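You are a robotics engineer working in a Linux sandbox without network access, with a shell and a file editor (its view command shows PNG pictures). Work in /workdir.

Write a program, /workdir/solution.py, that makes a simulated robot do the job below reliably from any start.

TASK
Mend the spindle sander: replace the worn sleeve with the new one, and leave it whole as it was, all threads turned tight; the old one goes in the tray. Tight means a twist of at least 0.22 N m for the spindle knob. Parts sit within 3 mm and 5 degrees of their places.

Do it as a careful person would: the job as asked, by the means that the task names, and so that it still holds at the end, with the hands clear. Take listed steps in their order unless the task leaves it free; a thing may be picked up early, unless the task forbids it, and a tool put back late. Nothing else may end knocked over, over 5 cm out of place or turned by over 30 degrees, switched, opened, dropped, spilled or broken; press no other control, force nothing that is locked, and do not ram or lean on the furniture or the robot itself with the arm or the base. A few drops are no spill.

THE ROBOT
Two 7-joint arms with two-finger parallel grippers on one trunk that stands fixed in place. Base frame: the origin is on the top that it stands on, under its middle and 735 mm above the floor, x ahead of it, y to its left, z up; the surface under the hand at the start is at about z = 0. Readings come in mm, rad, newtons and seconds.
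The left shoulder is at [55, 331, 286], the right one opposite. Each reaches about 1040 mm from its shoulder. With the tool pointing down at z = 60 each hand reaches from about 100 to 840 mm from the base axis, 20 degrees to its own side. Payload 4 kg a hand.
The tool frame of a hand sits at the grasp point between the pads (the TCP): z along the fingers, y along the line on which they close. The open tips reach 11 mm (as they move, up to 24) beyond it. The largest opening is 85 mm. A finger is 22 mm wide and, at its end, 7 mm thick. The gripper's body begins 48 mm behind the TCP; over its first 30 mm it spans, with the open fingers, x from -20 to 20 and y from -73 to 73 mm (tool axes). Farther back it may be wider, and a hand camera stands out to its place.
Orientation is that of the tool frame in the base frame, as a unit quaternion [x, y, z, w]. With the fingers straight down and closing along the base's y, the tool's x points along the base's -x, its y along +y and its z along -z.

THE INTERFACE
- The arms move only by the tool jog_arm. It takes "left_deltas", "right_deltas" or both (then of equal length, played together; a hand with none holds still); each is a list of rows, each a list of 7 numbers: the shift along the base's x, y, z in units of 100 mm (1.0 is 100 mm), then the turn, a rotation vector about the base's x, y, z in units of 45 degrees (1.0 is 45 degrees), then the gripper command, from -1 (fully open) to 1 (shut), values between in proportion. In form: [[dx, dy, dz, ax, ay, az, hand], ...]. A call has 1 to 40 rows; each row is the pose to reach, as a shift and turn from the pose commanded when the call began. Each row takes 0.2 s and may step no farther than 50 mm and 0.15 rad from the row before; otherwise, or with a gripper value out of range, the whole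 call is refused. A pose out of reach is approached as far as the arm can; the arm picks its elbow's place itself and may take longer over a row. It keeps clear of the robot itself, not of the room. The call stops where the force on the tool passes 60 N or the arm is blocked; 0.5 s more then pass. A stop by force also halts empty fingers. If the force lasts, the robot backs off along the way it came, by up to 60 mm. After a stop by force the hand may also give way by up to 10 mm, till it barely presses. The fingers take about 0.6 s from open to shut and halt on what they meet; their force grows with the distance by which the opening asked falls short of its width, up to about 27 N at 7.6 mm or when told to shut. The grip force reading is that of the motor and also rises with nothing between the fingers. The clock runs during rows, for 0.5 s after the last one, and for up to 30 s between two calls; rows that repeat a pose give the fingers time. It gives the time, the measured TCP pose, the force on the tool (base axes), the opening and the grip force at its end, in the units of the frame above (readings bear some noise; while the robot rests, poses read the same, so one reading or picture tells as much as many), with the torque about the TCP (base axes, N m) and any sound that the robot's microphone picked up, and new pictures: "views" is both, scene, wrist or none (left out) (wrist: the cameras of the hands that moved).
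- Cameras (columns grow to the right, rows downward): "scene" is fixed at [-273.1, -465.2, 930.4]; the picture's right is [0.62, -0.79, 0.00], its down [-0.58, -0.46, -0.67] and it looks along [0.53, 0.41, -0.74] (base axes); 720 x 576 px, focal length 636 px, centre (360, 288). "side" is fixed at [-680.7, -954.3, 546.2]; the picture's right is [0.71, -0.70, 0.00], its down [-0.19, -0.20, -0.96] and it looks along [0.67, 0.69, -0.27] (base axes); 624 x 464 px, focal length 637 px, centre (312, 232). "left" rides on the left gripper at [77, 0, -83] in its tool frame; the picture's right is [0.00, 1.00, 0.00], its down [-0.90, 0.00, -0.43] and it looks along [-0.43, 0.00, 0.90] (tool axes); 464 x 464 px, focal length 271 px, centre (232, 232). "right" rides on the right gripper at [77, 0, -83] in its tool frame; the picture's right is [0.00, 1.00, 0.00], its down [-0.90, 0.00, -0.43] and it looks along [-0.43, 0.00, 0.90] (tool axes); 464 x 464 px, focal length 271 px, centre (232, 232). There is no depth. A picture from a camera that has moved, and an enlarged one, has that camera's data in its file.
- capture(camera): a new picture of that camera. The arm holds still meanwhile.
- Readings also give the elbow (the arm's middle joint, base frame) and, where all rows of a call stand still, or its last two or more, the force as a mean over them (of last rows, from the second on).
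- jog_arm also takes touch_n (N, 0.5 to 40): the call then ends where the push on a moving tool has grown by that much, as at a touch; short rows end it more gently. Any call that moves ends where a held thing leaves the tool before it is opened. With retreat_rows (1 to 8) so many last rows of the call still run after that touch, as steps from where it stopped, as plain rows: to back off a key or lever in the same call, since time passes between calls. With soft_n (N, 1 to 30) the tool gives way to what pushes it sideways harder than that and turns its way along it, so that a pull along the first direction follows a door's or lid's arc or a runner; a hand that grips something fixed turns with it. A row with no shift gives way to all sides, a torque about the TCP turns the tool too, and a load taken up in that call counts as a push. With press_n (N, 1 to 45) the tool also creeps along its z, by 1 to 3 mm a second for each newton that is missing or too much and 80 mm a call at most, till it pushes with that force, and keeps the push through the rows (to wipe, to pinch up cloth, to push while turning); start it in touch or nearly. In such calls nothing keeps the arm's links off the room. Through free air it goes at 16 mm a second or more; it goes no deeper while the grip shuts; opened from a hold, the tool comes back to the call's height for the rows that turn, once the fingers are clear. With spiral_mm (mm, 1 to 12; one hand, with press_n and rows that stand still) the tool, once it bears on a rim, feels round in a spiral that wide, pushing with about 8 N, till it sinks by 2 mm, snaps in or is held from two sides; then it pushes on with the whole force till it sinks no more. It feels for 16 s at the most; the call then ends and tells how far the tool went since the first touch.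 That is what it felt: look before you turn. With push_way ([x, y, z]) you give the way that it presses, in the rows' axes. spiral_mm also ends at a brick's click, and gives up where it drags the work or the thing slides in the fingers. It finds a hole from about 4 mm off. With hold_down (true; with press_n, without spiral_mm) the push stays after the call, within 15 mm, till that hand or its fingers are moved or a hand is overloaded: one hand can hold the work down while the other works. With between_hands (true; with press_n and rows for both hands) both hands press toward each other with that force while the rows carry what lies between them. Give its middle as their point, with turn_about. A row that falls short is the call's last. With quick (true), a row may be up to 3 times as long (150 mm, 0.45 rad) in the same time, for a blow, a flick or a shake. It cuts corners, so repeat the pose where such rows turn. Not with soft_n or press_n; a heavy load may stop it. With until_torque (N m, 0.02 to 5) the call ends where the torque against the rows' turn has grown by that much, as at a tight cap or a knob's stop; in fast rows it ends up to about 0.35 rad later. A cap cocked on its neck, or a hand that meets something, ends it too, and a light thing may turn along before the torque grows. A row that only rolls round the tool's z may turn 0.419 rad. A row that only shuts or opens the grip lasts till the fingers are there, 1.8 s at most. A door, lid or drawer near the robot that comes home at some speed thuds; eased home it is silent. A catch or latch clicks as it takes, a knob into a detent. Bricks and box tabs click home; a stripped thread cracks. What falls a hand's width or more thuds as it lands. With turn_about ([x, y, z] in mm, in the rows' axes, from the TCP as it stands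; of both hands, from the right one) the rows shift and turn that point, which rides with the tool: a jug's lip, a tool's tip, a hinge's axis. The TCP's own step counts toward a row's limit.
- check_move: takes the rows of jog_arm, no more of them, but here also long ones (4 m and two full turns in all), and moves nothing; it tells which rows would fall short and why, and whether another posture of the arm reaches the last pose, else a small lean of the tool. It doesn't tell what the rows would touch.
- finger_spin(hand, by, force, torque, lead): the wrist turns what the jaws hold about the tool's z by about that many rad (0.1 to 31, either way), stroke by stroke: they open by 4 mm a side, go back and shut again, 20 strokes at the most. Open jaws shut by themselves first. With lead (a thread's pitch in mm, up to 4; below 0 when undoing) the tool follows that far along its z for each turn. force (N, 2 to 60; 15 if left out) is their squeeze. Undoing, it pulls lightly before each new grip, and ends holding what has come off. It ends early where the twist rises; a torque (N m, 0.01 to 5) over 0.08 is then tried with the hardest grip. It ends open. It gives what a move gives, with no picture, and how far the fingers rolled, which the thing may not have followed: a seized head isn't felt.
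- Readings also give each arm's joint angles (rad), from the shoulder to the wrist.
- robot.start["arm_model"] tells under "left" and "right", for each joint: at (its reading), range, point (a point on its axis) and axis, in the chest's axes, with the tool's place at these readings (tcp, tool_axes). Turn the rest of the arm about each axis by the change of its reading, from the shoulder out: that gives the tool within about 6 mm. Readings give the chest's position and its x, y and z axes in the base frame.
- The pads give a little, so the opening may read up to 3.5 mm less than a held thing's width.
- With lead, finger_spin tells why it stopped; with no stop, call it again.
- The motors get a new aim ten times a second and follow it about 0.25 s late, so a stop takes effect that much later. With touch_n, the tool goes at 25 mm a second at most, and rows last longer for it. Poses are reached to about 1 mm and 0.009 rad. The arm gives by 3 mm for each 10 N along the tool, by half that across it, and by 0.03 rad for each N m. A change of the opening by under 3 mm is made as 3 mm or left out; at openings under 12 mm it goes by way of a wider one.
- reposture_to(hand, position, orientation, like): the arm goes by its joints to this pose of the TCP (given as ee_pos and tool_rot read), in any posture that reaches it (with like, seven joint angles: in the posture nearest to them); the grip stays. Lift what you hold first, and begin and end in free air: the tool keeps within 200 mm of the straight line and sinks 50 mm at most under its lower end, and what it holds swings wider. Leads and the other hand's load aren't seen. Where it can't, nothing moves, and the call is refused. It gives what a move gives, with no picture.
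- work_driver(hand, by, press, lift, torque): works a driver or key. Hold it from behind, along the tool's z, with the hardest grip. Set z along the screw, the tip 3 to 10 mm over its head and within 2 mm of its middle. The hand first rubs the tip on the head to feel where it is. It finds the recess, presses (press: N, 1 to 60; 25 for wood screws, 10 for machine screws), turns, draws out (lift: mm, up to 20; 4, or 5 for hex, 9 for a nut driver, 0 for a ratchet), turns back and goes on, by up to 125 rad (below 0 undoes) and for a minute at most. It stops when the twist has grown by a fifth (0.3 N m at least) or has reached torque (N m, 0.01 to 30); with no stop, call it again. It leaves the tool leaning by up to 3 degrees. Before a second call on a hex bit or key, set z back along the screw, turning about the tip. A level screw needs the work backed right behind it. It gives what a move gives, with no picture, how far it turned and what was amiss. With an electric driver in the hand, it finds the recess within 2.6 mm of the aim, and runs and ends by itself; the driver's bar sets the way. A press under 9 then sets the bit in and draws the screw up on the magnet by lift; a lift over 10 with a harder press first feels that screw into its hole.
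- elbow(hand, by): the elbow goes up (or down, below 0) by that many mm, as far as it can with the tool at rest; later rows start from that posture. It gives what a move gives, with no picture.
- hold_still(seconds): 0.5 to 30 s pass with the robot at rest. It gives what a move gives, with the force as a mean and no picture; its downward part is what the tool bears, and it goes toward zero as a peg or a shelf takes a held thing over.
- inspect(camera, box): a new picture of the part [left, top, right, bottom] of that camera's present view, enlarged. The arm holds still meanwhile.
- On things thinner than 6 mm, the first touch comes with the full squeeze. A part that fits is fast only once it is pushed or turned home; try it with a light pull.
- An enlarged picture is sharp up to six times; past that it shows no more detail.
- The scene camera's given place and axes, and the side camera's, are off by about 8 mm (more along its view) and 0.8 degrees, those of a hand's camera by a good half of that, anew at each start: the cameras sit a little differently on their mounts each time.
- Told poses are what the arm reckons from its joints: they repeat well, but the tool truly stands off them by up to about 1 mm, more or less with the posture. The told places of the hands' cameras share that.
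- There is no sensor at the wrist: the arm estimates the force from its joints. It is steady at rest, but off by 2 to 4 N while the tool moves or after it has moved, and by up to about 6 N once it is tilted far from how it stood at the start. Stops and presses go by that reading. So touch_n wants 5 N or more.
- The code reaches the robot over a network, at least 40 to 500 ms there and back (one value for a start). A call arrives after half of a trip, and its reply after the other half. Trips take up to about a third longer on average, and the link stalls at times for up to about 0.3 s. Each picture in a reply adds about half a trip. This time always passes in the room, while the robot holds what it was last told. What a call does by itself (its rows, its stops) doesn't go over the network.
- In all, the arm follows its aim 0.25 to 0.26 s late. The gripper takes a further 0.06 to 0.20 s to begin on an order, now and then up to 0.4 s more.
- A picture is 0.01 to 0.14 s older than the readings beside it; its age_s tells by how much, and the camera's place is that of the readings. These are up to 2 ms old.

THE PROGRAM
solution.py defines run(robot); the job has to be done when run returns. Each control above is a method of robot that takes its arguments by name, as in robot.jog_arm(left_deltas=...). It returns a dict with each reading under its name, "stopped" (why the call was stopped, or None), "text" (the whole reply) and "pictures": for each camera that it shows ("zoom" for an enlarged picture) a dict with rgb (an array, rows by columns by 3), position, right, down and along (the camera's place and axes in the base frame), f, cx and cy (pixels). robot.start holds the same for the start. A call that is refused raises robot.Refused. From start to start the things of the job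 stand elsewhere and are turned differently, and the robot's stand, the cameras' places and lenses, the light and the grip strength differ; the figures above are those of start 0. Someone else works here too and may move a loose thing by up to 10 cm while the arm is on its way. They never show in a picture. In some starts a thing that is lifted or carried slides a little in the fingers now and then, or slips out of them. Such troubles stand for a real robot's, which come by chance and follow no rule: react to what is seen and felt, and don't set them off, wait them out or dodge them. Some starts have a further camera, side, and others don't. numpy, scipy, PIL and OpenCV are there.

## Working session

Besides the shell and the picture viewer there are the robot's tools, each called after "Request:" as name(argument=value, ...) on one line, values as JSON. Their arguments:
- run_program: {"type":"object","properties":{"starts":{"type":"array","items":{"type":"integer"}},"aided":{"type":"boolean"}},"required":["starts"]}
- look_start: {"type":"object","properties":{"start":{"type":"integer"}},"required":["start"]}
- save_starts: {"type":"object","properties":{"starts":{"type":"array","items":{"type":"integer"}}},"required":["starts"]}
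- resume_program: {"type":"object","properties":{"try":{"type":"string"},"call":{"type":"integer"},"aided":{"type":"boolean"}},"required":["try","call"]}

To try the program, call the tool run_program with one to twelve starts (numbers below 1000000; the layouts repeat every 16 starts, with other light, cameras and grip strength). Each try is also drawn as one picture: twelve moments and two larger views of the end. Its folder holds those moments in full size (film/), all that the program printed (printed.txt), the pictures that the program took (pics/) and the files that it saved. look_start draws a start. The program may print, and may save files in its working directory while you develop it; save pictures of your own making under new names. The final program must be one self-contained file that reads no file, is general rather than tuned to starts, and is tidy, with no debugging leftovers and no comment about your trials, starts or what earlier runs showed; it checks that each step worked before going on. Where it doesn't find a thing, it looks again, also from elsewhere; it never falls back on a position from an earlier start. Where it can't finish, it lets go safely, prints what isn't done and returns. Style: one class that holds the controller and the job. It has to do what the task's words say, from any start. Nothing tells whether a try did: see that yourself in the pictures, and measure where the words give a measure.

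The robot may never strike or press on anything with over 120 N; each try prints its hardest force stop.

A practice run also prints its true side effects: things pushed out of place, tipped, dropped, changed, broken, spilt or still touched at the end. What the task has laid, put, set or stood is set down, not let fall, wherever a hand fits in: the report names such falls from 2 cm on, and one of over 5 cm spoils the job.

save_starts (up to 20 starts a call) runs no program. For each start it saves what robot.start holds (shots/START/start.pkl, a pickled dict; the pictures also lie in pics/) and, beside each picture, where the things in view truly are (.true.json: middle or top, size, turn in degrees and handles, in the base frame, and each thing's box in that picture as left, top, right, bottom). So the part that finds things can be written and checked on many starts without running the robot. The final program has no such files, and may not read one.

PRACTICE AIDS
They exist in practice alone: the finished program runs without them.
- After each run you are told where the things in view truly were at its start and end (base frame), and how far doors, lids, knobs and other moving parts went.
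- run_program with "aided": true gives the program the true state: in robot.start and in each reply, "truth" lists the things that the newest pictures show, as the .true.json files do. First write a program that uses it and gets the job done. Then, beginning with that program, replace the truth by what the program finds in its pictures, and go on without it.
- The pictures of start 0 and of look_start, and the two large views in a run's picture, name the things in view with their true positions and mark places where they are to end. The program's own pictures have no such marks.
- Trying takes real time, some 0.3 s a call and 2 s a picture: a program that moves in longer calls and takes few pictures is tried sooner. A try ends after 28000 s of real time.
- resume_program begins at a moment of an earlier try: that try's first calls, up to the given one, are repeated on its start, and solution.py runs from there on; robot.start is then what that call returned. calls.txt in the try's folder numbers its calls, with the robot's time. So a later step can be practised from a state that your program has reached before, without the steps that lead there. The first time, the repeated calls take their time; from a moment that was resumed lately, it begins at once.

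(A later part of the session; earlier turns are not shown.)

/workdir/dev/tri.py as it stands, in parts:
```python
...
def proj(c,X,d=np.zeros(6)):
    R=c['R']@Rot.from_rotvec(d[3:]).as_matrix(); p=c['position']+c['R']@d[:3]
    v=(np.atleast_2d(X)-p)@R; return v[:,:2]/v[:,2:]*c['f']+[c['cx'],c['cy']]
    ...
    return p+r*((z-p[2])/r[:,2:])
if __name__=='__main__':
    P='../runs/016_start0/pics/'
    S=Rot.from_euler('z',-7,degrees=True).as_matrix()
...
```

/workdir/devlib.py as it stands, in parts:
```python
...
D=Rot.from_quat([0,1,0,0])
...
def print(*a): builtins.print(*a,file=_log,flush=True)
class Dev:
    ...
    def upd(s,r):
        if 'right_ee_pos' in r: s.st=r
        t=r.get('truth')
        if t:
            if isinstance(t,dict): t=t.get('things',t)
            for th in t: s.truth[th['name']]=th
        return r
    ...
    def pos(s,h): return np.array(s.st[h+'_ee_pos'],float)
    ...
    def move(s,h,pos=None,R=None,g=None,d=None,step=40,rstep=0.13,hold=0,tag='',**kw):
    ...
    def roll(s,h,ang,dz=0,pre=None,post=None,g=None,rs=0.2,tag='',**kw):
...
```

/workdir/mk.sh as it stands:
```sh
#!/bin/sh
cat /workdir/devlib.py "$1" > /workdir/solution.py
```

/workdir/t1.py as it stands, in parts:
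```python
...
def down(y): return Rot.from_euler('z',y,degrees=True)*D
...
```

View /workdir/pics/m1.png

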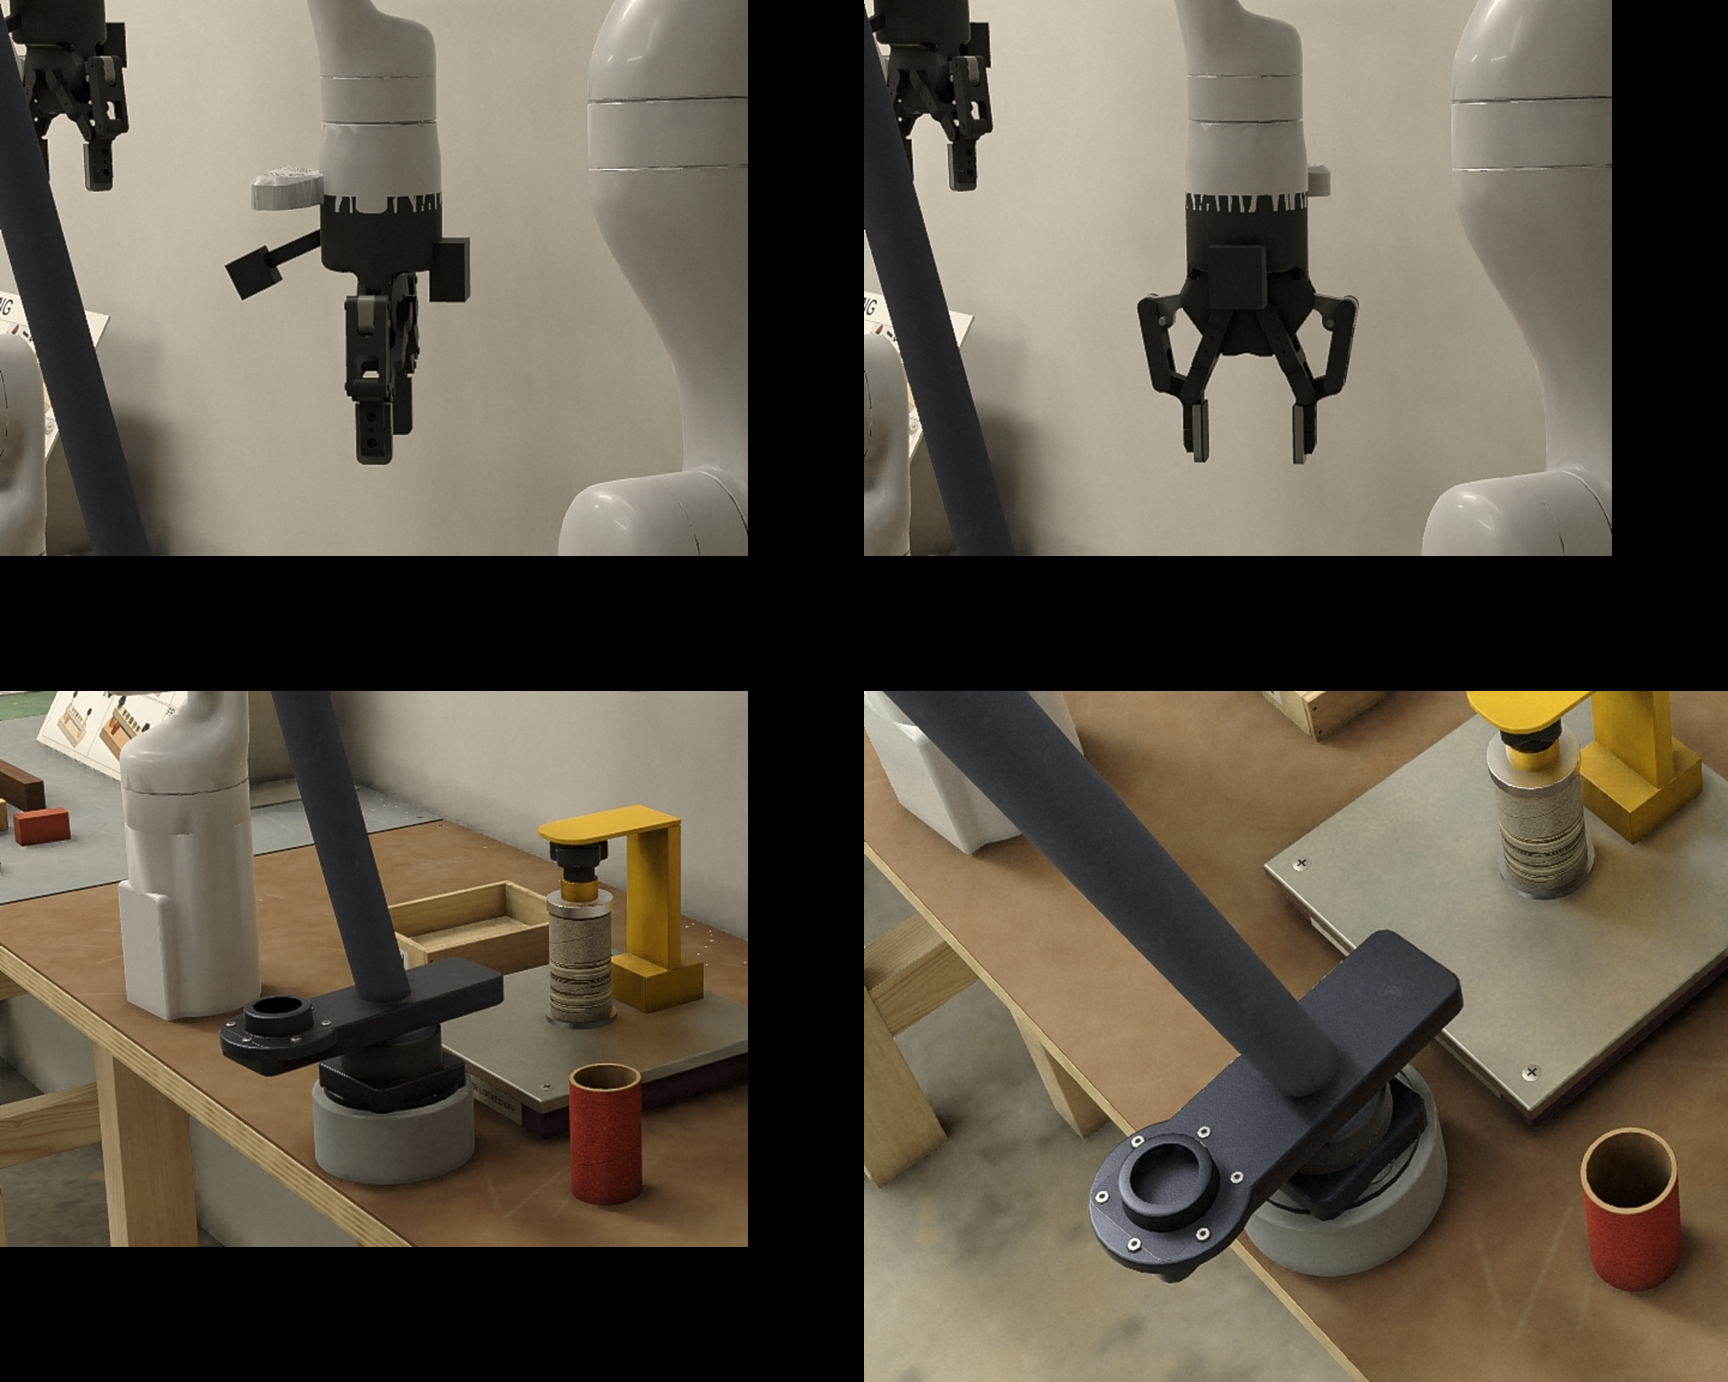

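```bash
cd /workdir/dev && cat > geo.py <<'E'
import cv2
import numpy as np
from scipy.spatial.transform import Rotation

UP = np.array([0.0, 0.0, 1.0])
DOWN = np.diag([-1.0, 1.0, -1.0])


def rotation(vector):
    return cv2.Rodrigues(np.asarray(vector, float))[0]


def turn_between(a, b):
    """The rotation vector that takes the orientation of pose a to that of pose b."""
    return Rotation.from_matrix(b[:3, :3] @ a[:3, :3].T).as_rotvec()


def frame(origin=(0, 0, 0), yaw=0.0, axes=np.eye(3)):
    pose = np.eye(4)
    pose[:3, :3] = rotation(UP * np.radians(yaw)) @ axes
    pose[:3, 3] = origin
    return pose


def mapped(pose, points):
    return np.asarray(points, float) @ pose[:3, :3].T + pose[:3, 3]


def local(pose, points):
    return (np.asarray(points, float) - pose[:3, 3]) @ pose[:3, :3]


def shifted(pose, shift):
    return frame(shift) @ pose


def turned(pose, vector, pivot):
    return frame(pivot, axes=rotation(vector)) @ frame(-np.asarray(pivot, float)) @ pose


def heading(pose):
    return np.degrees(np.arctan2(pose[1, 0], pose[0, 0]))


def tilt(pose):
    return np.degrees(np.arccos(np.clip(pose[2, 2], -1, 1)))


def circle(radius, corners=40, lobe=0.0, centre=(0, 0), arc=(0, 360)):
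    angle = np.radians(np.linspace(*arc, corners, endpoint=arc[1] - arc[0] < 360))
    return np.c_[np.cos(angle), np.sin(angle)] * (radius + lobe * np.cos(5 * angle))[:, None] + centre


def rectangle(x0, x1, y0, y1):
    return np.array([[x0, y0], [x1, y0], [x1, y1], [x0, y1]], float)


def block(x0, x1, y0, y1, z0, z1):
    """A solid is (round, pose, half sizes): a box, or a cylinder along its z."""
    low, high = np.array([x0, y0, z0], float), np.array([x1, y1, z1], float)
    return False, frame((low + high) / 2), np.abs(high - low) / 2


def rod(radius, start, end):
    start, end = np.array(start, float), np.array(end, float)
    length = np.linalg.norm(end - start)
    z = (end - start) / length
    x = np.cross(z, np.eye(3)[np.argmin(np.abs(z))])
    x /= np.linalg.norm(x)
    return True, frame((start + end) / 2, axes=np.c_[x, np.cross(z, x), z]), np.array([radius, radius, length / 2])


def post(radius, z0, z1, x=0.0, y=0.0):
    return rod(radius, (x, y, z0), (x, y, z1))


def placed(pose, solids):
    return [(is_round, pose @ own, half) for is_round, own, half in solids]


def distance(solid, points):
    is_round, pose, half = solid
    p = np.abs(local(pose, points))
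    gap = np.stack([np.hypot(p[..., 0], p[..., 1]), p[..., 2]], -1) - half[1:] if is_round else p - half
    return np.linalg.norm(np.maximum(gap, 0), axis=-1) + np.minimum(gap.max(-1), 0)


def hides(solid, points, eye, grow=0.0):
    """Which of the points lie behind the solid, seen from the eye."""
    is_round, pose, half = solid
    half = half + grow
    start = local(pose, eye)
    ray = local(pose, points) - start + 1e-9
    a, b = (-half - start) / ray, (half - start) / ray
    enter, leave = np.minimum(a, b).max(-1), np.maximum(a, b).min(-1)
    if is_round:
        square = (ray[..., :2] ** 2).sum(-1)
        middle = -(ray[..., :2] @ start[:2]) / square
        chord = middle ** 2 - (start[:2] @ start[:2] - half[0] ** 2) / square
        root = np.sqrt(np.maximum(chord, 0))
        enter, leave = np.maximum(enter, middle - root), np.minimum(leave, middle + root)
    return (enter < leave) & (enter < 1) & (leave > 0)


def skin(solids, step):
    """Points that cover the surface of the solids."""
    points = []
    for is_round, pose, half in solids:
        grid = np.stack(np.meshgrid(*[np.linspace(-1, 1, int(2 * h / step) + 2) for h in half]), -1).reshape(-1, 3)
        grid = grid[np.abs(grid).max(1) > 0.999]
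        if is_round:
            grid[:, :2] *= (np.abs(grid[:, :2]).max(1) / (np.hypot(*grid[:, :2].T) + 1e-9))[:, None]
        points.append(mapped(pose, grid * half))
    return np.vstack(points)


def edges(outline, z0, z1, step=3.0, hole=False):
    """Samples on the edges of an upright prism; a row is point, tangent and the normals of the two faces."""
    corner = np.c_[outline, np.zeros(len(outline))]
    side = np.roll(corner, -1, 0) - corner
    length = np.linalg.norm(side, axis=1)
    along = side / length[:, None]
    normal = np.cross(along, UP) * (-1 if hole else 1)
    rows = []
    for i in range(len(corner)):
        count = max(1, round(length[i] / step))
        for share in (np.arange(count) + 0.5) / count:
            point = corner[i] + share * side[i]
            rows.append([point + UP * z1, along[i], UP, UP if hole else normal[i]])
            rows.append([point + UP * z0, along[i], -UP, -UP if hole else normal[i]])
        count = 0 if hole else int((z1 - z0) / step)
        for share in (np.arange(count) + 0.5) / max(count, 1):
            rows.append([corner[i] + UP * (z0 + share * (z1 - z0)), UP, normal[i - 1], normal[i]])
    return np.array(rows)


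def project(view, camera, points):
    p = local(camera, points)
    return p[..., :2] / np.maximum(p[..., 2:], 1.0) * view["f"] + view["centre"]


def sample(image, pixels):
    flat = pixels.reshape(-1, 2).astype(np.float32)
    count = len(flat)
    grid = np.resize(flat, (count // 1000 + 1, 1000, 2))
    values = cv2.remap(image, grid, None, cv2.INTER_LINEAR, borderMode=cv2.BORDER_REPLICATE)
    return values.reshape(-1, *image.shape[2:])[:count].reshape(*pixels.shape[:-1], *image.shape[2:])
E
cat > m1.py <<'E'
from geo import *
import json
from scipy.optimize import least_squares
np.set_printoptions(precision=2,suppress=True,linewidth=200)
def load(f):
    j=json.load(open(f+'.json')); rgb=cv2.imread(f+'.png')[:,:,::-1].copy()
    return dict(rgb=rgb,img=cv2.GaussianBlur(rgb.astype(np.float32),(0,0),0.7),told=frame(j['position'],axes=np.c_[j['right'],j['down'],j['along']]),f=j['f'],centre=np.array([j['cx'],j['cy']])-0.5)
def visible(E,T,cam,sil=True):
    X=mapped(T,E[:,0]); D=E[:,1:]@T[:3,:3].T; v=cam[:3,3]-X
    a=(D[:,1]*v).sum(1)>0; b=(D[:,2]*v).sum(1)>0
    return (a!=b) if sil else (a!=b)|((a|b)&(((D[:,1]*D[:,2]).sum(1)<0.7)|(np.abs(E[:,2,2])>0.5)))
def match(view,cam,X,t,L):
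    p=project(view,cam,X); d=project(view,cam,X+0.1*t)-p; d/=np.linalg.norm(d,axis=1)[:,None]; n=np.c_[-d[:,1],d[:,0]]
    s=np.arange(-L-1,L+1.01,0.5)
    prof=sample(view['img'],p[:,None,None]+s[None,:,None,None]*n[:,None,None]+np.array([-1,0,1])[None,None,:,None]*d[:,None,None]).mean(2)
    g=np.linalg.norm(prof[:,2:]-prof[:,:-2],axis=-1); s=s[1:-1]
    k=np.argmax((g*np.exp(-0.5*(s/L)**2))[:,1:-1],1)+1; i=np.arange(len(k))
    a,b,c=g[i,k-1],g[i,k],g[i,k+1]; off=s[k]+0.5*np.clip(0.5*(a-c)/np.minimum(a-2*b+c,-1e-6),-1,1)
    H,W=view['img'].shape[:2]
    ok=(b>5)&(p.min(1)>3)&(p[:,0]<W-4)&(p[:,1]<H-4)
    return p+n*off[:,None],n,ok
def draw(view,cam,X,sc=2,img=None,col=(0,255,0)):
    if img is None: img=cv2.resize(view['rgb'],None,fx=sc,fy=sc,interpolation=cv2.INTER_CUBIC)
    for p in project(view,cam,X):
        if abs(p).max()<5000: cv2.circle(img,tuple(int(v) for v in np.round(((p+0.5)*sc-0.5)*8)),6,col,-1,cv2.LINE_AA,3)
    return img
if __name__=='__main__':
    V=[load('../runs/016_start0/pics/'+k+'_right') for k in('009','010','011','013')]
    def model(x):
        h,a,b,w=x[9:13]
        return np.vstack([edges(rectangle(-h,h,-h,h),31.9,32,4),edges(np.vstack([[[b,-w],[b,w]],circle(w,13,centre=(a+w,0),arc=(90,270))]),164,169,3)])
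    x=np.r_[np.zeros(6),186,32,-7,106,-25,76,25]
    def poses(x): return frame(x[:3],axes=rotation(x[3:6]/100)),frame((x[6],x[7],0),x[8])
    for L in(10,8,5,3,2,2):
        M,S=poses(x); E=model(x); obs=[]
        for v in V:
            cam=v['told']@M; vis=np.where(visible(E,S,cam))[0]
            q,n,ok=match(v,cam,mapped(S,E[vis,0]),E[vis,1]@S[:3,:3].T,L); obs.append((vis[ok],q[ok],n[ok]))
        x0=x.copy(); J=[]
        for k in range(9,13):
            y=x.copy(); y[k]+=1e-4; J.append((model(y)[:,0]-E[:,0])/1e-4)
        def res(x):
            M,S=poses(x); X=E[:,0]+np.tensordot(x[9:]-x0[9:],np.array(J),1)
            return np.concatenate([((project(v,v['told']@M,mapped(S,X[i]))-q)*n).sum(1) for v,(i,q,n) in zip(V,obs)])
        r=least_squares(res,x,loss='cauchy',f_scale=L/6); x=r.x; print(L,x,np.median(abs(r.fun)))
    np.save('cal0.npy',x)
    M,S=poses(x); E=model(x)
    ims=[draw(v,v['told']@M,mapped(S,E[visible(E,S,v['told']@M),0]),1.5) for v in V]
    cv2.imwrite('../pics/m1.png',np.vstack([np.hstack(ims[:2]),np.hstack(ims[2:])])[:,:,::-1])
E
python3 m1.py
```

```text
10 [ -6.4   -3.2    8.6   -0.35  -0.07  -0.39 188.32  32.19  -6.59 104.32 -27.51  70.13  24.51] 0.3249458982602615
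8 [ -6.43  -2.9    9.18  -0.25  -0.11  -0.32 188.38  32.18  -6.6  104.25 -28.13  69.78  24.47] 0.2984779576193959
5 [ -6.33  -2.68   9.21  -0.2   -0.15  -0.27 188.36  32.19  -6.64 104.24 -28.1   69.6   24.48] 0.2848736353706593
3 [ -6.04  -2.08   8.94  -0.09  -0.24  -0.2  188.29  32.27  -6.69 104.32 -27.86  69.55  24.56] 0.2640090011504884
2 [ -5.47  -1.37   8.53   0.03  -0.37  -0.22 188.22  32.31  -6.71 104.45 -27.41  69.93  24.48] 0.2054676145081916
2 [ -5.32  -1.26   8.49   0.05  -0.4   -0.24 188.22  32.3   -6.71 104.47 -27.28  70.    24.45] 0.18425417023341997
```

View /workdir/pics/m1.png

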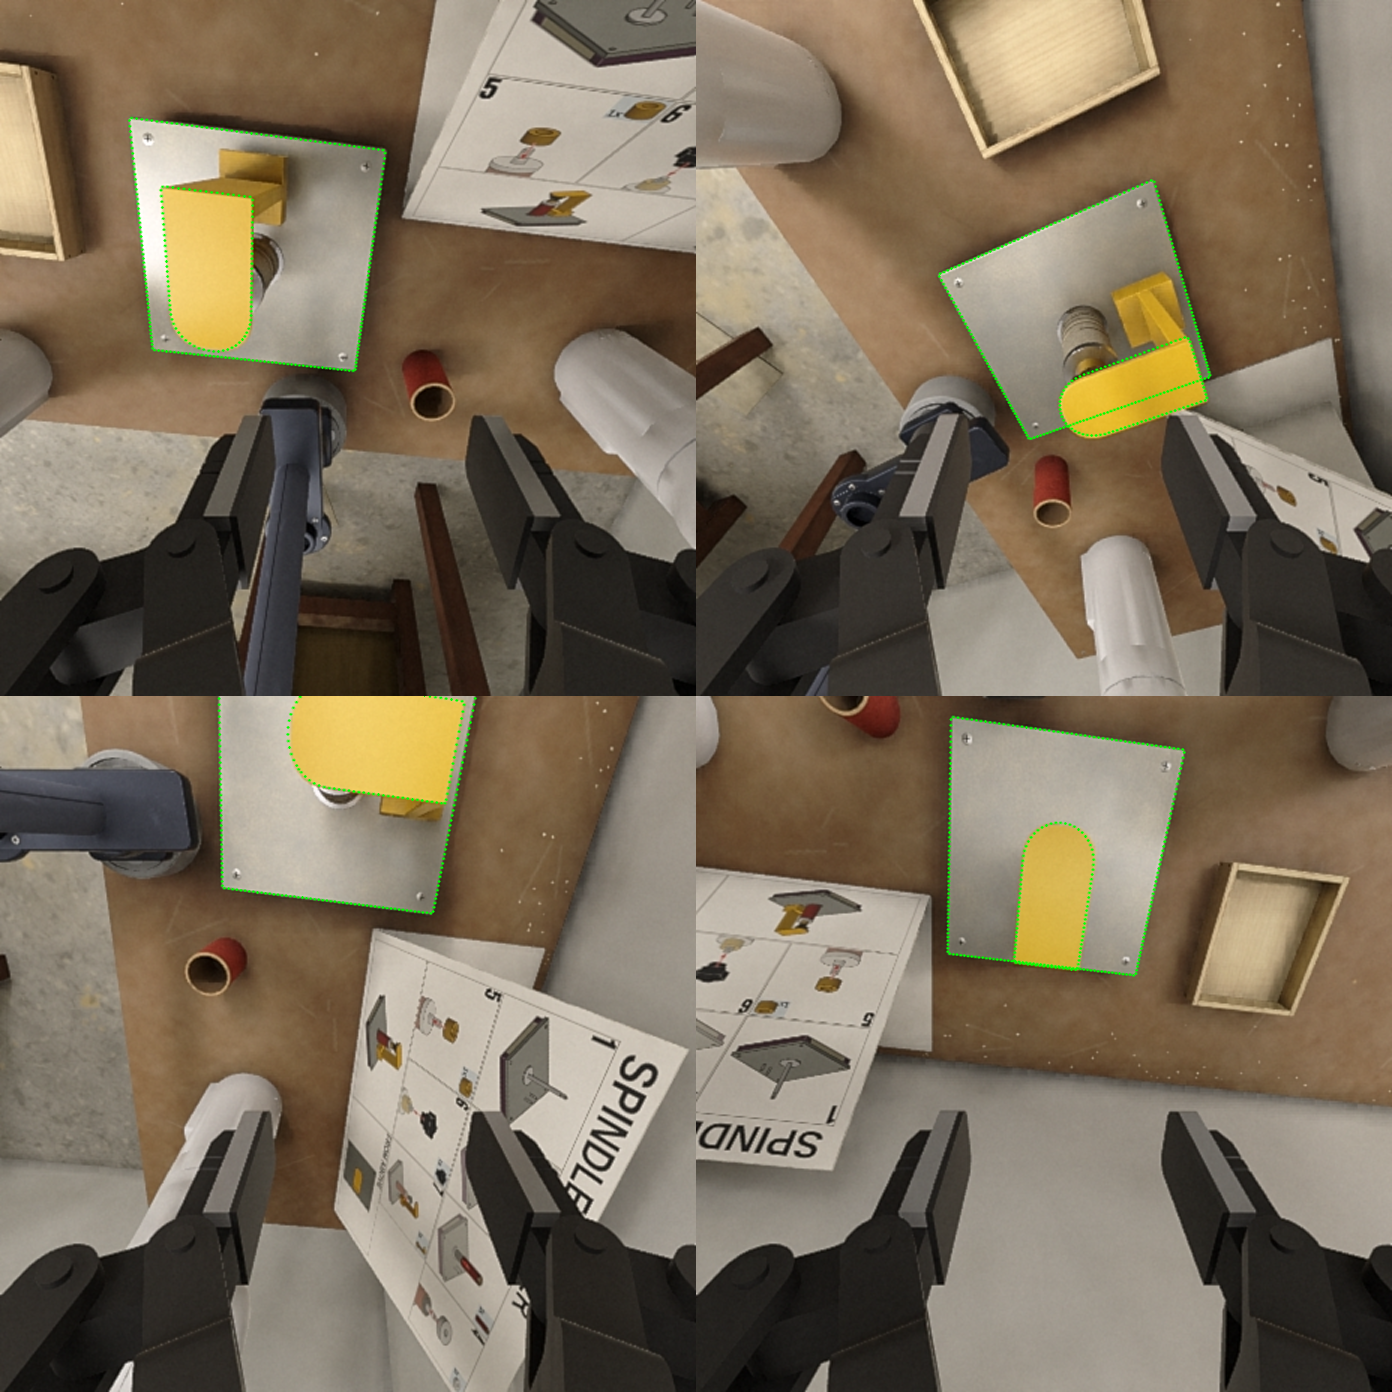

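```bash
cd /workdir/dev && cat > m2.py <<'E'
from m1 import *
x=np.load('cal0.npy'); M=frame(x[:3],axes=rotation(x[3:6]/100)); S=frame((186,32,0),-6.7)
V=[load('../runs/016_start0/pics/'+k+'_right') for k in('009','010','011','013')]
def ray(k,p):
    v=V[k]; c=v['told']@M; p=(np.array(p)-[696*(k%2),696*(k//2)]+0.5)/1.5-0.5
    return c[:3,3],c[:3,:3]@np.r_[(p-v['centre'])/v['f'],1]
def onz(k,p,z):
    o,d=ray(k,p); return o+d*(z-o[2])/d[2]
def tri(*a):
    A=np.zeros((3,3));b=np.zeros(3)
    for k,p in a:
        o,d=ray(k,p); d/=np.linalg.norm(d); P=np.eye(3)-np.outer(d,d); A+=P;b+=P@o
    return np.linalg.solve(A,b)
print('leaf front-left',local(S,tri((0,(403,217)),(2,(373,929)),(3,(931,895)))))
print('leaf top-left',local(S,tri((2,(688,1048)),(3,(835,1170)))))
print('leaf front-right',local(S,onz(2,(335,1208),0)))
print('leaf rear-left',local(S,onz(2,(545,948),0)),local(S,onz(3,(931,1051),0)),local(S,onz(1,(1332,339),0)))
print('wall',[local(S,onz(k,p,0)) for k,p in[(1,(1302,10)),(1,(1340,330)),(2,(640,705)),(3,(1000,1064)),(3,(1380,1104))]])
print('front',[local(S,onz(k,p,0)) for k,p in[(0,(20,421)),(0,(610,469)),(1,(742,170)),(1,(1080,657)),(2,(150,1215))]])
print('bracket',tri((0,(263,398)),(2,(193,772))),tri((0,(318,398)),(2,(195,850))))
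print('base',[onz(2,p,45) for p in[(200,815),(135,877),(135,750)]])
print('tray',[local(S,onz(3,p,35)) for p in[(1220,862),(1348,877),(1294,1015),(1191,1003)]])
ims=[]
for s in [0,3,5,9,13,16,18,101,102,1000,1002,103]:
    v=load(f'../shots/{s}/pics/000_scene')
    sol=[post(50,0,45),post(40,45,100),block(-115,68,-28,28,100,122),rod(21,(-22,0,115),(-110,0,700)),post(48,0,330,60,330),post(48,0,330,60,-330)]
    ims.append(cv2.resize(draw(v,v['told'],skin(sol,30),1),(504,403),interpolation=cv2.INTER_AREA))
cv2.imwrite('../pics/m1.png',np.vstack([np.hstack(ims[i:i+3]) for i in range(0,12,3)])[:,:,::-1])
E
python3 m2.py
```

```text
leaf front-left [  52.29 -131.66   -2.76]
leaf top-left [ 211.78 -132.14  256.38]
leaf front-right [  53.5  -554.39    0.  ]
leaf rear-left [ 245.85 -130.02    0.  ] [ 246.77 -130.5     0.  ] [ 246.82 -133.16    0.  ]
wall [array([256.83, 173.17,   0.  ]), array([ 255.97, -125.44,    0.  ]), array([260.16,  87.84,   0.  ]), array([255.36, -39.19,   0.  ]), array([255.58, 489.05,   0.  ])]
front [array([-237.07,  290.26,   -0.  ]), array([-222.96, -447.72,   -0.  ]), array([-229.77,  255.66,    0.  ]), array([-224.93, -593.8 ,    0.  ]), array([-231.72, -603.16,    0.  ])]
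bracket [80.42 24.52 97.56] [ 67.7  -25.24  78.68]
base [array([64.85,  1.72, 45.  ]), array([ -4.22, -48.86,  45.  ]), array([18.19, 49.14, 45.  ])]
tray [array([-16.22, 163.3 ,  35.  ]), array([-17.61, 294.14,  35.  ]), array([131.08, 296.79,  35.  ]), array([130.73, 174.78,  35.  ])]
```

View /workdir/pics/m1.png

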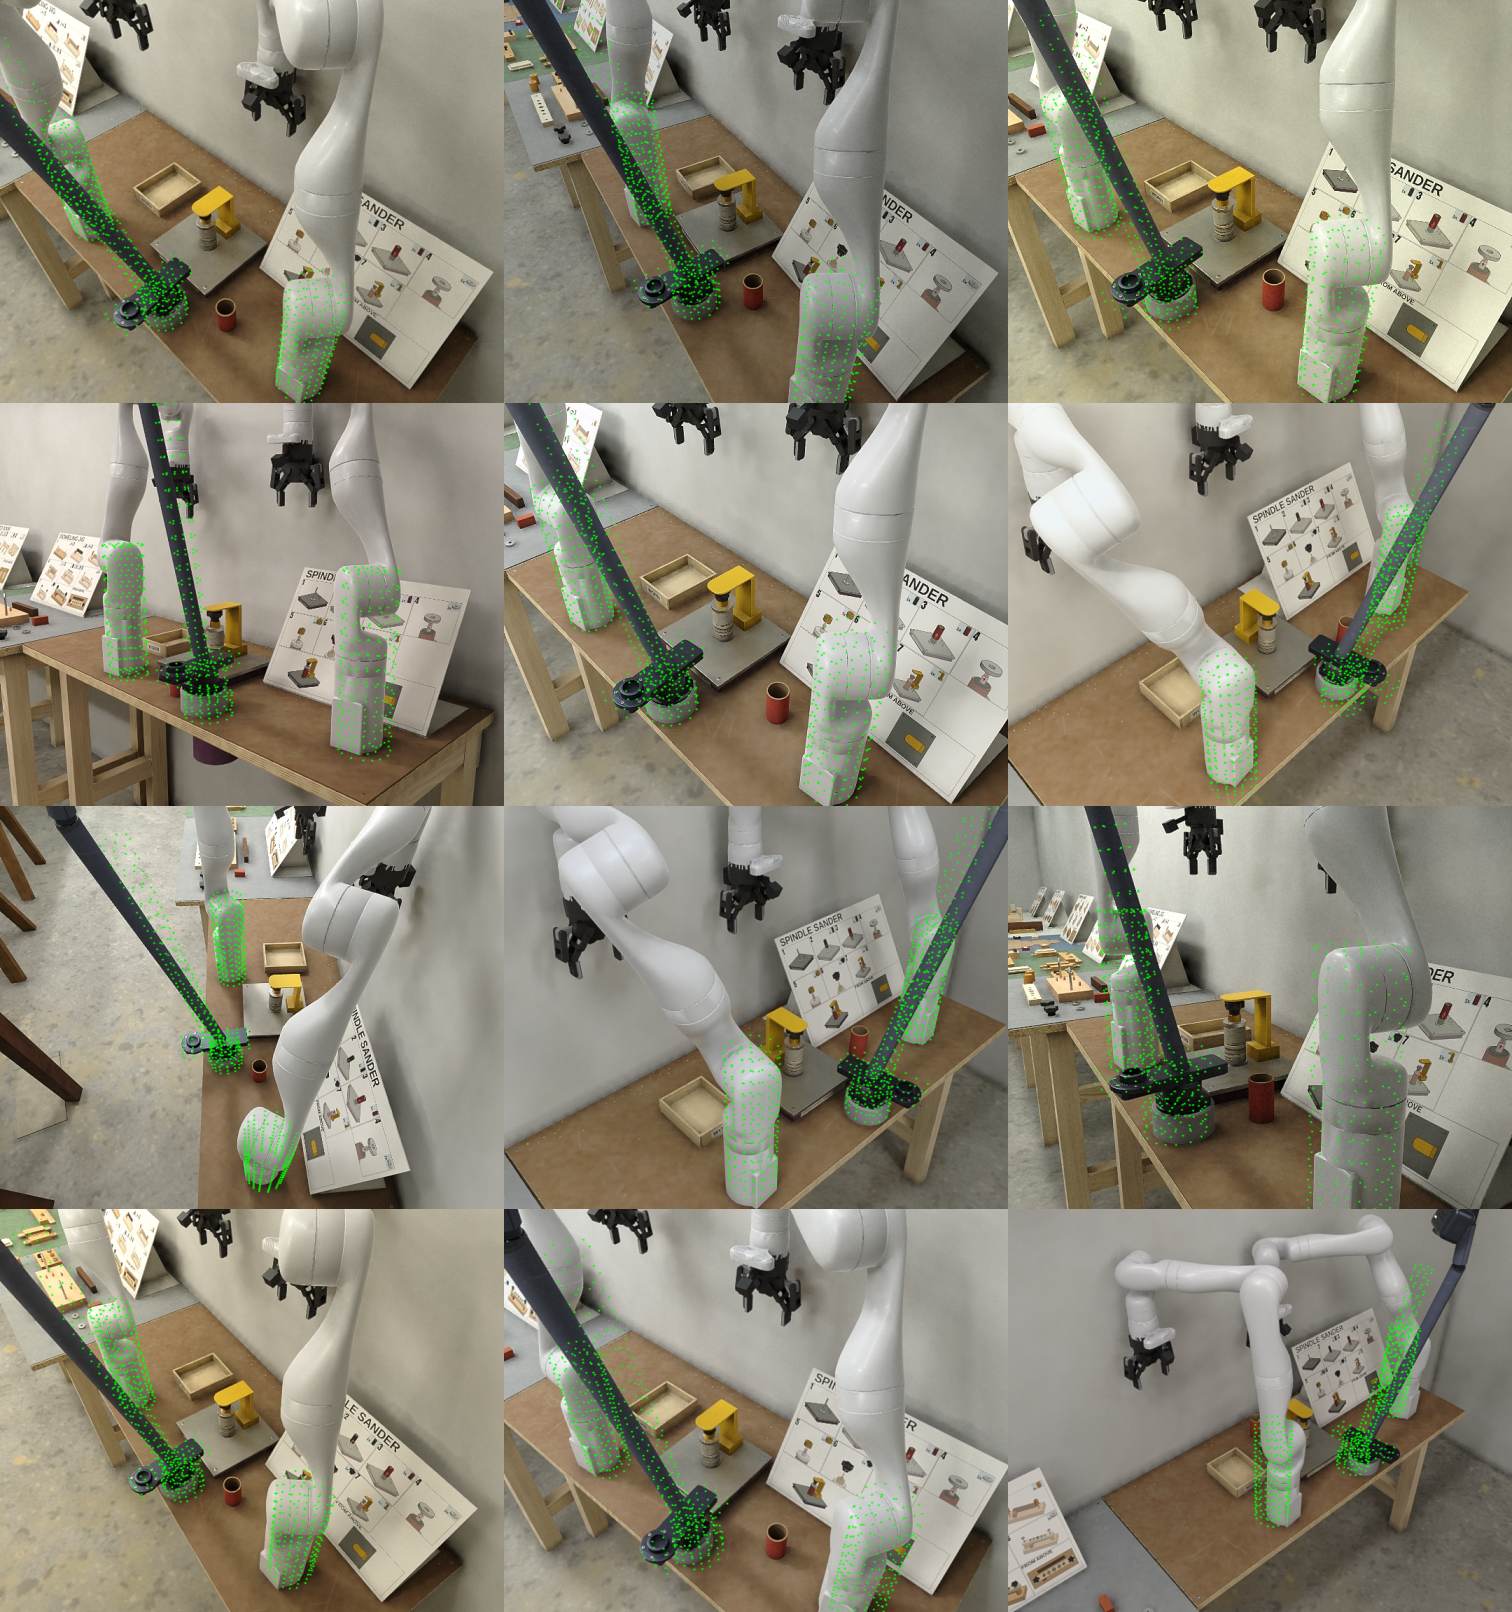

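```bash
cd /workdir && grep -h -i -E "check|fall short|falls short|reach" runs/*/printed.txt runs/*/log.txt 2>/dev/null | cut -c1-420 | sort | uniq | head -14; echo ----; grep -h -i -E "twist|rolled" runs/*/printed.txt runs/*/log.txt 2>/dev/null | cut -c1-520 | head -8; echo; grep -l check_move e*.py; grep -h -B1 -A3 check_move e*.py | head -30
```

```text
a 4.2 [273.3 230.9 345.2] 85.0 0.0 el=[139.0, -16.9, 512.1]  ['left hand out of reach, approached as far as the arm can: row 9 (row 9: joint 6, 7 at its end (1 is at the shoulder); short by 20.0  ([23.0, 97.0, 37.0], 0)
at 10.0 [  76.6 -128.    96.1] 85.0 0.2 el=[181.9, -243.2, 679.2]  ['right hand out of reach, approached as far as the arm can: row 1 (row 1: joint 4 at its end (1 is at the shoulder); short by 11.0 m ([77.0, -128.0, 37.0], 0)
at 11.1 [  84.7 -161.6  139. ] 85.1 0.2 el=[58.9, -338.9, 707.1]  ['right hand out of reach, approached as far as the arm can: row 1 (row 1: joint 4 at its end (1 is at the shoulder); short by 24.0 mm ([85.0, -162.0, 37.0], 0)
at 9.1 [ 125.6 -156.7  122.2] 85.1 0.1 el=[125.0, -318.0, 701.1]  ['right hand out of reach, approached as far as the arm can: row 1 (row 1: joint 4 at its end (1 is at the shoulder); short by 21.0 m ([125.0, -157.0, 37.0], 0)
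at 9.5 [  59.  -133.6  106.7] 85.3 0.0 el=[150.0, -257.9, 690.9]  ['right hand out of reach, approached as far as the arm can: row 1 (row 1: joint 4 at its end (1 is at the shoulder); short by 21.0 m ([59.0, -134.0, 37.0], 0)
carry 13.8 [273.7 232.7 345.8] 0.0 26.7 el=[145.1, -16.1, 510.9]  ['left hand out of reach, approached as far as the arm can: row 1 (row 1: joint 6, 7 at its end (1 is at the shoulder); short by 32.0  ([23.0, 97.0, 37.0], 0)
carry 16.9 [186.3 331.2 338.8] 0.0 26.6 el=[132.1, 30.0, 573.0]  ["left hand out of reach, approached as far as the arm can: row 4 (row 4: the arm would meet the robot's body; short by 14.0 mm and 0.0 ([23.0, 97.0, 37.0], 0)
lift 12.7 [271.6 233.1 345.6] 0.0 26.2 el=[144.0, -15.9, 509.9]  ['left hand out of reach, approached as far as the arm can: row 5 (row 5: joint 6, 7 at its end (1 is at the shoulder); short by 17.0  ([23.0, 97.0, 37.0], 0)
near 8.0 [ 125.3 -157.1  125.8] 85.1 0.0 el=[97.9, -316.0, 705.0]  ['right hand out of reach, approached as far as the arm can: row 4 (row 4: joint 4 at its end (1 is at the shoulder); short by 15.0 mm ([125.0, -157.0, 37.0], 0)
near 9.6 [  84.7 -161.7  139. ] 85.1 0.1 el=[58.9, -338.9, 707.1]  ['right hand out of reach, approached as far as the arm can: row 4 (row 4: joint 4 at its end (1 is at the shoulder); short by 29.0 mm ([85.0, -162.0, 37.0], 0)
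over 5.2 [271.8 232.3 343.8] 85.0 0.1 el=[140.0, -16.9, 511.1]  ['left hand out of reach, approached as far as the arm can: row 1 (row 1: joint 6, 7 at its end (1 is at the shoulder); short by 13.0  ([23.0, 97.0, 37.0], 0)
----
spin t=47.3 p=[187.2  31.1 164.8] err=[ 1.2 -0.9  2.8] rerr=[   1.44   -0.11 -151.49] F=[4.5, -5.9, 3.9] T=[0.44, -0.26, 0.01] w=38.0 gf=26.4 q7=3.04  ['the right upper arm leant on something, up to 109 N', 'hardest press of base, trunk or arm so far: 108 N', 'stops so far: 1', 'stopped: the arm was blocked (upper arm on something outside); the commanded pose is now the measured one', 'fingers rolled: -3.002', 'strokes: 2']
{'stopped': 'the arm was blocked (upper arm on something outside); the commanded pose is now the measured one', 'time': 47.3, 'the right upper arm leant on something, up to 109 N': '', 'hardest press of base, trunk or arm so far': '108 N', 'stops so far': 1, 'fingers rolled': -3.002, 'strokes': 2}
spin t=85.0 p=[186.7  32.  165.5] err=[-0.5  0.9  0.7] rerr=[-0.06  0.57 -0.51] F=[0.9, -1.9, 0.7] T=[0.43, 0.2, -0.02] w=57.2 gf=0.0 q7=3.068  ['the right upper arm leant on something, up to 55 N', 'hardest press of base, trunk or arm so far: 108 N', 'stops so far: 1', 'fingers rolled: -6.283', 'strokes: 3']
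{'stopped': None, 'time': 85.0, 'the right upper arm leant on something, up to 55 N': '', 'hardest press of base, trunk or arm so far': '108 N', 'stops so far': 1, 'fingers rolled': -6.283, 'strokes': 3}
spin t=122.6 p=[187.   32.  166.6] err=[0.3 0.  1.1] rerr=[-0.1   0.73 -0.26] F=[0.6, -1.8, -1.5] T=[0.35, 0.13, -0.04] w=57.2 gf=0.0 q7=3.063  ['the right upper arm leant on something, up to 7 N', 'hardest press of base, trunk or arm so far: 108 N', 'stops so far: 1', 'fingers rolled: -6.283', 'strokes: 3']
{'stopped': None, 'time': 122.6, 'the right upper arm leant on something, up to 7 N': '', 'hardest press of base, trunk or arm so far': '108 N', 'stops so far': 1, 'fingers rolled': -6.283, 'strokes': 3}
spin t=38.7 p=[187.1, 32.0, 165.4] e=[1.1, 0.0, -0.6] re=-19.4 F=[-0.7, 0.1, 1.2] Tz=0.03 w=57.2 gf=0.0 elx=108 ['fingers rolled: 0.716', 'strokes: 2', 'stopped: the twist at the wrist rose to the torque asked for']
spin t=50.6 p=[186.9, 30.9, 165.1] e=[-0.2, -1.1, -0.3] re=-6.7 F=[-1.7, 0.0, 1.2] Tz=0.06 w=57.2 gf=0.0 elx=107 ['fingers rolled: 0.017', 'strokes: 2', 'stopped: the twist at the wrist rose to the torque asked for']
```

```bash
cd /workdir && cat > e12.py <<'E'
def run(robot):
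    d=Dev(robot); h='right'
    def cam():
        r=d.st; c=r['pictures'][h]; R=Rot.from_quat(r[h+'_tool_rot']).as_matrix()
        print('cam',R.T@(c['position']-d.pos(h)),(R.T@c['along']*100),(R.T@c['right']*100),c['age_s'])
    cam()
    d.move(h,[200,30,330],down(-50),views='wrist'); cam()
    print(robot.check_move(right_deltas=[[0,0,-0.3,0,0,0,-1],[0,0,-0.6,0,0,0,-1]]))
    print(robot.check_move(right_deltas=[[-1,-0.3,-0.3,0,0,0,-1],[-2,-0.3,-0.6,0,0,0,-1]]))
    print(robot.check_move(right_deltas=[[-1.4,-1.6,0,0,0,0,-1],[-1.4,-1.6,-2.7,0,0,0,-1]]))
    print(d.st['right_elbow'],d.st['right_joint angles'])
    r=d.upd(robot.elbow(hand=h,by=-20)); print(r['text']); 
    r=d.upd(robot.elbow(hand=h,by=100)); print(r['text']); 
    d.move(h,[200,30,330],down(-170),views='wrist'); cam()
    d.move(h,[150,-100,230],down(-200),views='wrist'); cam()
    r=robot.capture(camera=h); print({k:v for k,v in r.items() if k!='pictures'}.keys()); d.upd(r); print(r['text'])
    r=robot.inspect(camera=h,box=[132,200,332,400]); print(r.keys(),{k:(v.shape if k=='rgb' else v) for k,v in r['pictures']['zoom'].items()})
    d.move(h,[250,200,330],down(0),views='wrist'); cam()
    print({k:v for k,v in d.st.items() if k not in('pictures','truth','text')})
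E
./mk.sh e12.py
```

```text
(no output)
```

Request:
run_program(starts=[0], aided=true)

```text
start 0: the program ran to its end; ended at 19 s after 11 calls; force stops 0; side effects: none; picture: runs/017_start0/film.png
truly, at the start (base frame, mm): new sleeve middle [59.0, -134.0, 37.0], turned -141.0 degrees; drum washer middle [186.0, 32.0, 116.0], turned -97.0 degrees; brass collar middle [186.0, 32.0, 127.0], turned -97.0 degrees; spindle guard middle [218.0, 29.0, 101.0], turned -97.0 degrees; spindle knob middle [186.0, 32.0, 147.0], turned -97.0 degrees; worn sleeve middle [186.0, 32.0, 73.0], turned -97.0 degrees; worn tray top [268.0, 259.0, 6.0], turned -97.0 degrees; leaflet middle [292.0, -322.0, 133.0], turned -97.0 degrees; tray middle [268.0, 259.0, 18.0], turned -97.0 degrees
truly, at the end (base frame, mm): new sleeve middle [59.0, -134.0, 37.0], turned -141.0 degrees; drum washer middle [186.0, 32.0, 116.0], turned -97.0 degrees; brass collar middle [186.0, 32.0, 127.0], turned -97.0 degrees; spindle guard middle [218.0, 29.0, 101.0], turned -97.0 degrees; spindle knob middle [186.0, 32.0, 147.0], turned -97.0 degrees; worn sleeve middle [186.0, 32.0, 73.0], turned -97.0 degrees; worn tray top [268.0, 259.0, 6.0], turned -97.0 degrees; tray middle [268.0, 259.0, 18.0], turned -97.0 degrees
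```

```bash
cd /workdir && cut -c1-700 runs/017_start0/log.txt | grep -v '^left_'
```

```text
cam [ 75.7   0.2 -83.3] [-43.17   0.06  90.21] [  0.02 100.    -0.06] 0.072
 t=2.0 p=[199.5, 29.9, 330.2] e=[-0.5, -0.1, 0.2] re=0.2 F=[-1.5, -0.6, 0.4] Tz=0.12 w=85.3 gf=0.0 elx=97 []
cam [ 75.99   0.94 -83.52] [-43.11  -0.19  90.24] [ -0.2  100.01   0.11] 0.077
{'stopped': None, 'text': 'every row is in reach', 'every row is in reach': '', 'truth': [{'name': 'new sleeve', 'centre': [59.0, -134.0, 37.0], 'size': [43.0, 43.0, 74.0], 'yaw': -141.0, 'tilt': 0, 'foot_top_z': [0.0, 74.0]}, {'name': 'drum washer', 'centre': [186.0, 32.0, 116.0], 'size': [46.0, 46.0, 8.0], 'yaw': -97.0, 'tilt': 0, 'foot_top_z': [112.0, 120.0]}, {'name': 'brass collar', 'centre': [186.0, 32.0, 127.0], 'size': [26.0, 26.0, 14.0], 'yaw': -97.0, 'tilt': 0, 'foot_top_z': [120.0, 134.0]}, {'name': 'spindle guard', 'centre': [218.0, 29.0, 101.0], 'size': [50.0, 116.0, 137.0], 'yaw': -97.0, 'tilt': 0, 'foot_top_z': [32.0, 169.0]}, {'name': 'spindle knob', 'centre': [186.0, 32.0, 1
{'stopped': None, 'text': "right hand would fall short: row 2 (row 2: the arm would meet the robot's body; short by 6.0 mm and 0.0 rad; no clear posture reaches the last pose from here; it does with the tool turned by [0.052, 0.524, 0.0] rad about the base axes)", 'right hand would fall short': "row 2 (row 2: the arm would meet the robot's body; short by 6.0 mm and 0.0 rad; no clear posture reaches the last pose from here; it does with the tool turned by [0.052, 0.524, 0.0] rad about the base axes)", 'truth': [{'name': 'new sleeve', 'centre': [59.0, -134.0, 37.0], 'size': [43.0, 43.0, 74.0], 'yaw': -141.0, 'tilt': 0, 'foot_top_z': [0.0, 74.0]}, {'name': 'drum washer', 'centre': [186.0, 32.0,
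{'stopped': None, 'text': 'right hand would fall short: row 2 (row 2: joint 4 at its end (1 is at the shoulder); short by 42.0 mm and 0.0 rad; no clear posture reaches the last pose from here; it does with the tool turned by [-0.175, 0.192, 0.0] rad about the base axes)', 'right hand would fall short': 'row 2 (row 2: joint 4 at its end (1 is at the shoulder); short by 42.0 mm and 0.0 rad; no clear posture reaches the last pose from here; it does with the tool turned by [-0.175, 0.192, 0.0] rad about the base axes)', 'truth': [{'name': 'new sleeve', 'centre': [59.0, -134.0, 37.0], 'size': [43.0, 43.0, 74.0], 'yaw': -141.0, 'tilt': 0, 'foot_top_z': [0.0, 74.0]}, {'name': 'drum washer', 'centre
[97.0, -261.9, 700.0] [1.145, 0.185, -0.07, 1.578, 0.019, 1.375, 1.054]
time: 5.3
right_ee_pos: [200.2, 30.5, 330.0]
right_tool_rot: [0.42, 0.907, 0.002, 0.002]
right_wrist_force: [-0.1, 0.5, 0.8]
right_ft_torque: [-0.24, 0.02, 0.02]
right_width: 85.3
right_finger_force: 0.1
right_joint angles: [0.436, 0.339, -1.052, 1.555, 0.3, 1.419, 0.766]
right_elbow: [186.1, -281.1, 685.0]
chest position: [-0.1, 0.1, 285.8]
chest axes: [[1.0, 0.0, 0.0], [0.0, 1.0, 0.0], [0.0, 0.0, 1.0]]
time: 7.8
right_ee_pos: [200.0, 30.6, 330.2]
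right_tool_rot: [0.42, 0.907, 0.001, 0.002]
right_wrist_force: [0.6, -0.9, 0.9]
right_ft_torque: [0.1, 0.13, 0.17]
right_width: 85.3
right_finger_force: 0.1
right_joint angles: [1.058, 0.192, -0.175, 1.573, 0.037, 1.377, 1.038]
right_elbow: [104.0, -263.8, 699.0]
right hand out of reach, approached as far as the arm can: row 1
chest position: [-0.1, 0.1, 285.8]
chest axes: [[1.0, 0.0, 0.0], [0.0, 1.0, 0.0], [0.0, 0.0, 1.0]]
 t=11.8 p=[200.1, 30.3, 329.6] e=[0.1, 0.3, -0.4] re=-0.0 F=[-1.0, -1.2, 0.6] Tz=-0.03 w=85.3 gf=0.1 elx=92 []
cam [ 78.02   0.62 -83.17] [-42.88   0.02  90.34] [ -0.05 100.    -0.05] 0.072
 t=13.6 p=[149.7, -99.9, 230.0] e=[-0.3, 0.1, 0.0] re=-0.2 F=[1.5, -1.9, -0.2] Tz=0.01 w=85.3 gf=0.0 elx=58 []
cam [ 78.3   0.  -83.1] [-42.9   -0.05  90.33] [ -0.12 100.     0.  ] 0.099
dict_keys(['stopped', 'text', 'taken', 'truth'])
taken
dict_keys(['stopped', 'text', '2.32 times; it has an f, cx and cy of its own', 'truth', 'pictures']) {'position': array([ 223.2, -126.2,  313.4]), 'right': array([-0.34, -0.94,  0.  ]), 'down': array([-0.85,  0.31,  0.43]), 'along': array([-0.4 ,  0.15, -0.9 ]), 'f': 628.1, 'cx': 232.0, 'cy': 74.2, 'age_s': 0.078, 'rgb': (464, 464, 3)}
 t=18.6 p=[227.2, 133.6, 307.5] e=[-22.8, -66.4, -22.5] re=36.1 F=[-0.9, -1.3, -0.5] Tz=0.0 w=85.3 gf=0.0 elx=-37 ["right hand out of reach, approached as far as the arm can: row 18 (row 18: the arm would meet the robot's body; short by 14.0 mm and 0.122 rad)"]
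cam [ 75.86  -0.85 -83.09] [-43.02  -0.2   90.26] [-0.15 99.99  0.16] 0.071
{'stopped': None, 'time': 18.6, 'left_ee_pos': [307.9, 341.4, 426.7], 'left_tool_rot': [0.001, 1.0, 0.0, 0.0], 'left_wrist_force': [-0.1, -0.1, 0.1], 'left_ft_torque': [0.02, 0.0, 0.01], 'left_width': 85.3, 'left_finger_force': 0.1, 'left_joint angles': [-1.349, -0.286, -0.881, 1.593, -0.223, 1.728, -2.688], 'left_elbow': [24.9, 211.1, 688.1], 'right_ee_pos': [227.2, 133.6, 307.5], 'right_tool_rot': [-0.31, 0.951, 0.0, 0.002], 'right_wrist_force': [-0.9, -1.3, -0.5], 'right_ft_torque': [0.17, -0.14, 0.0], 'right_width': 85.3, 'right_finger_force': 0.0, 'right_joint angles': [1.922, 0.822, 1.566, 1.311, -0.838, 1.74, -3.06], 'right_elbow': [-36.9, -32.2, 568.0], 'right hand out of reach, appr
```

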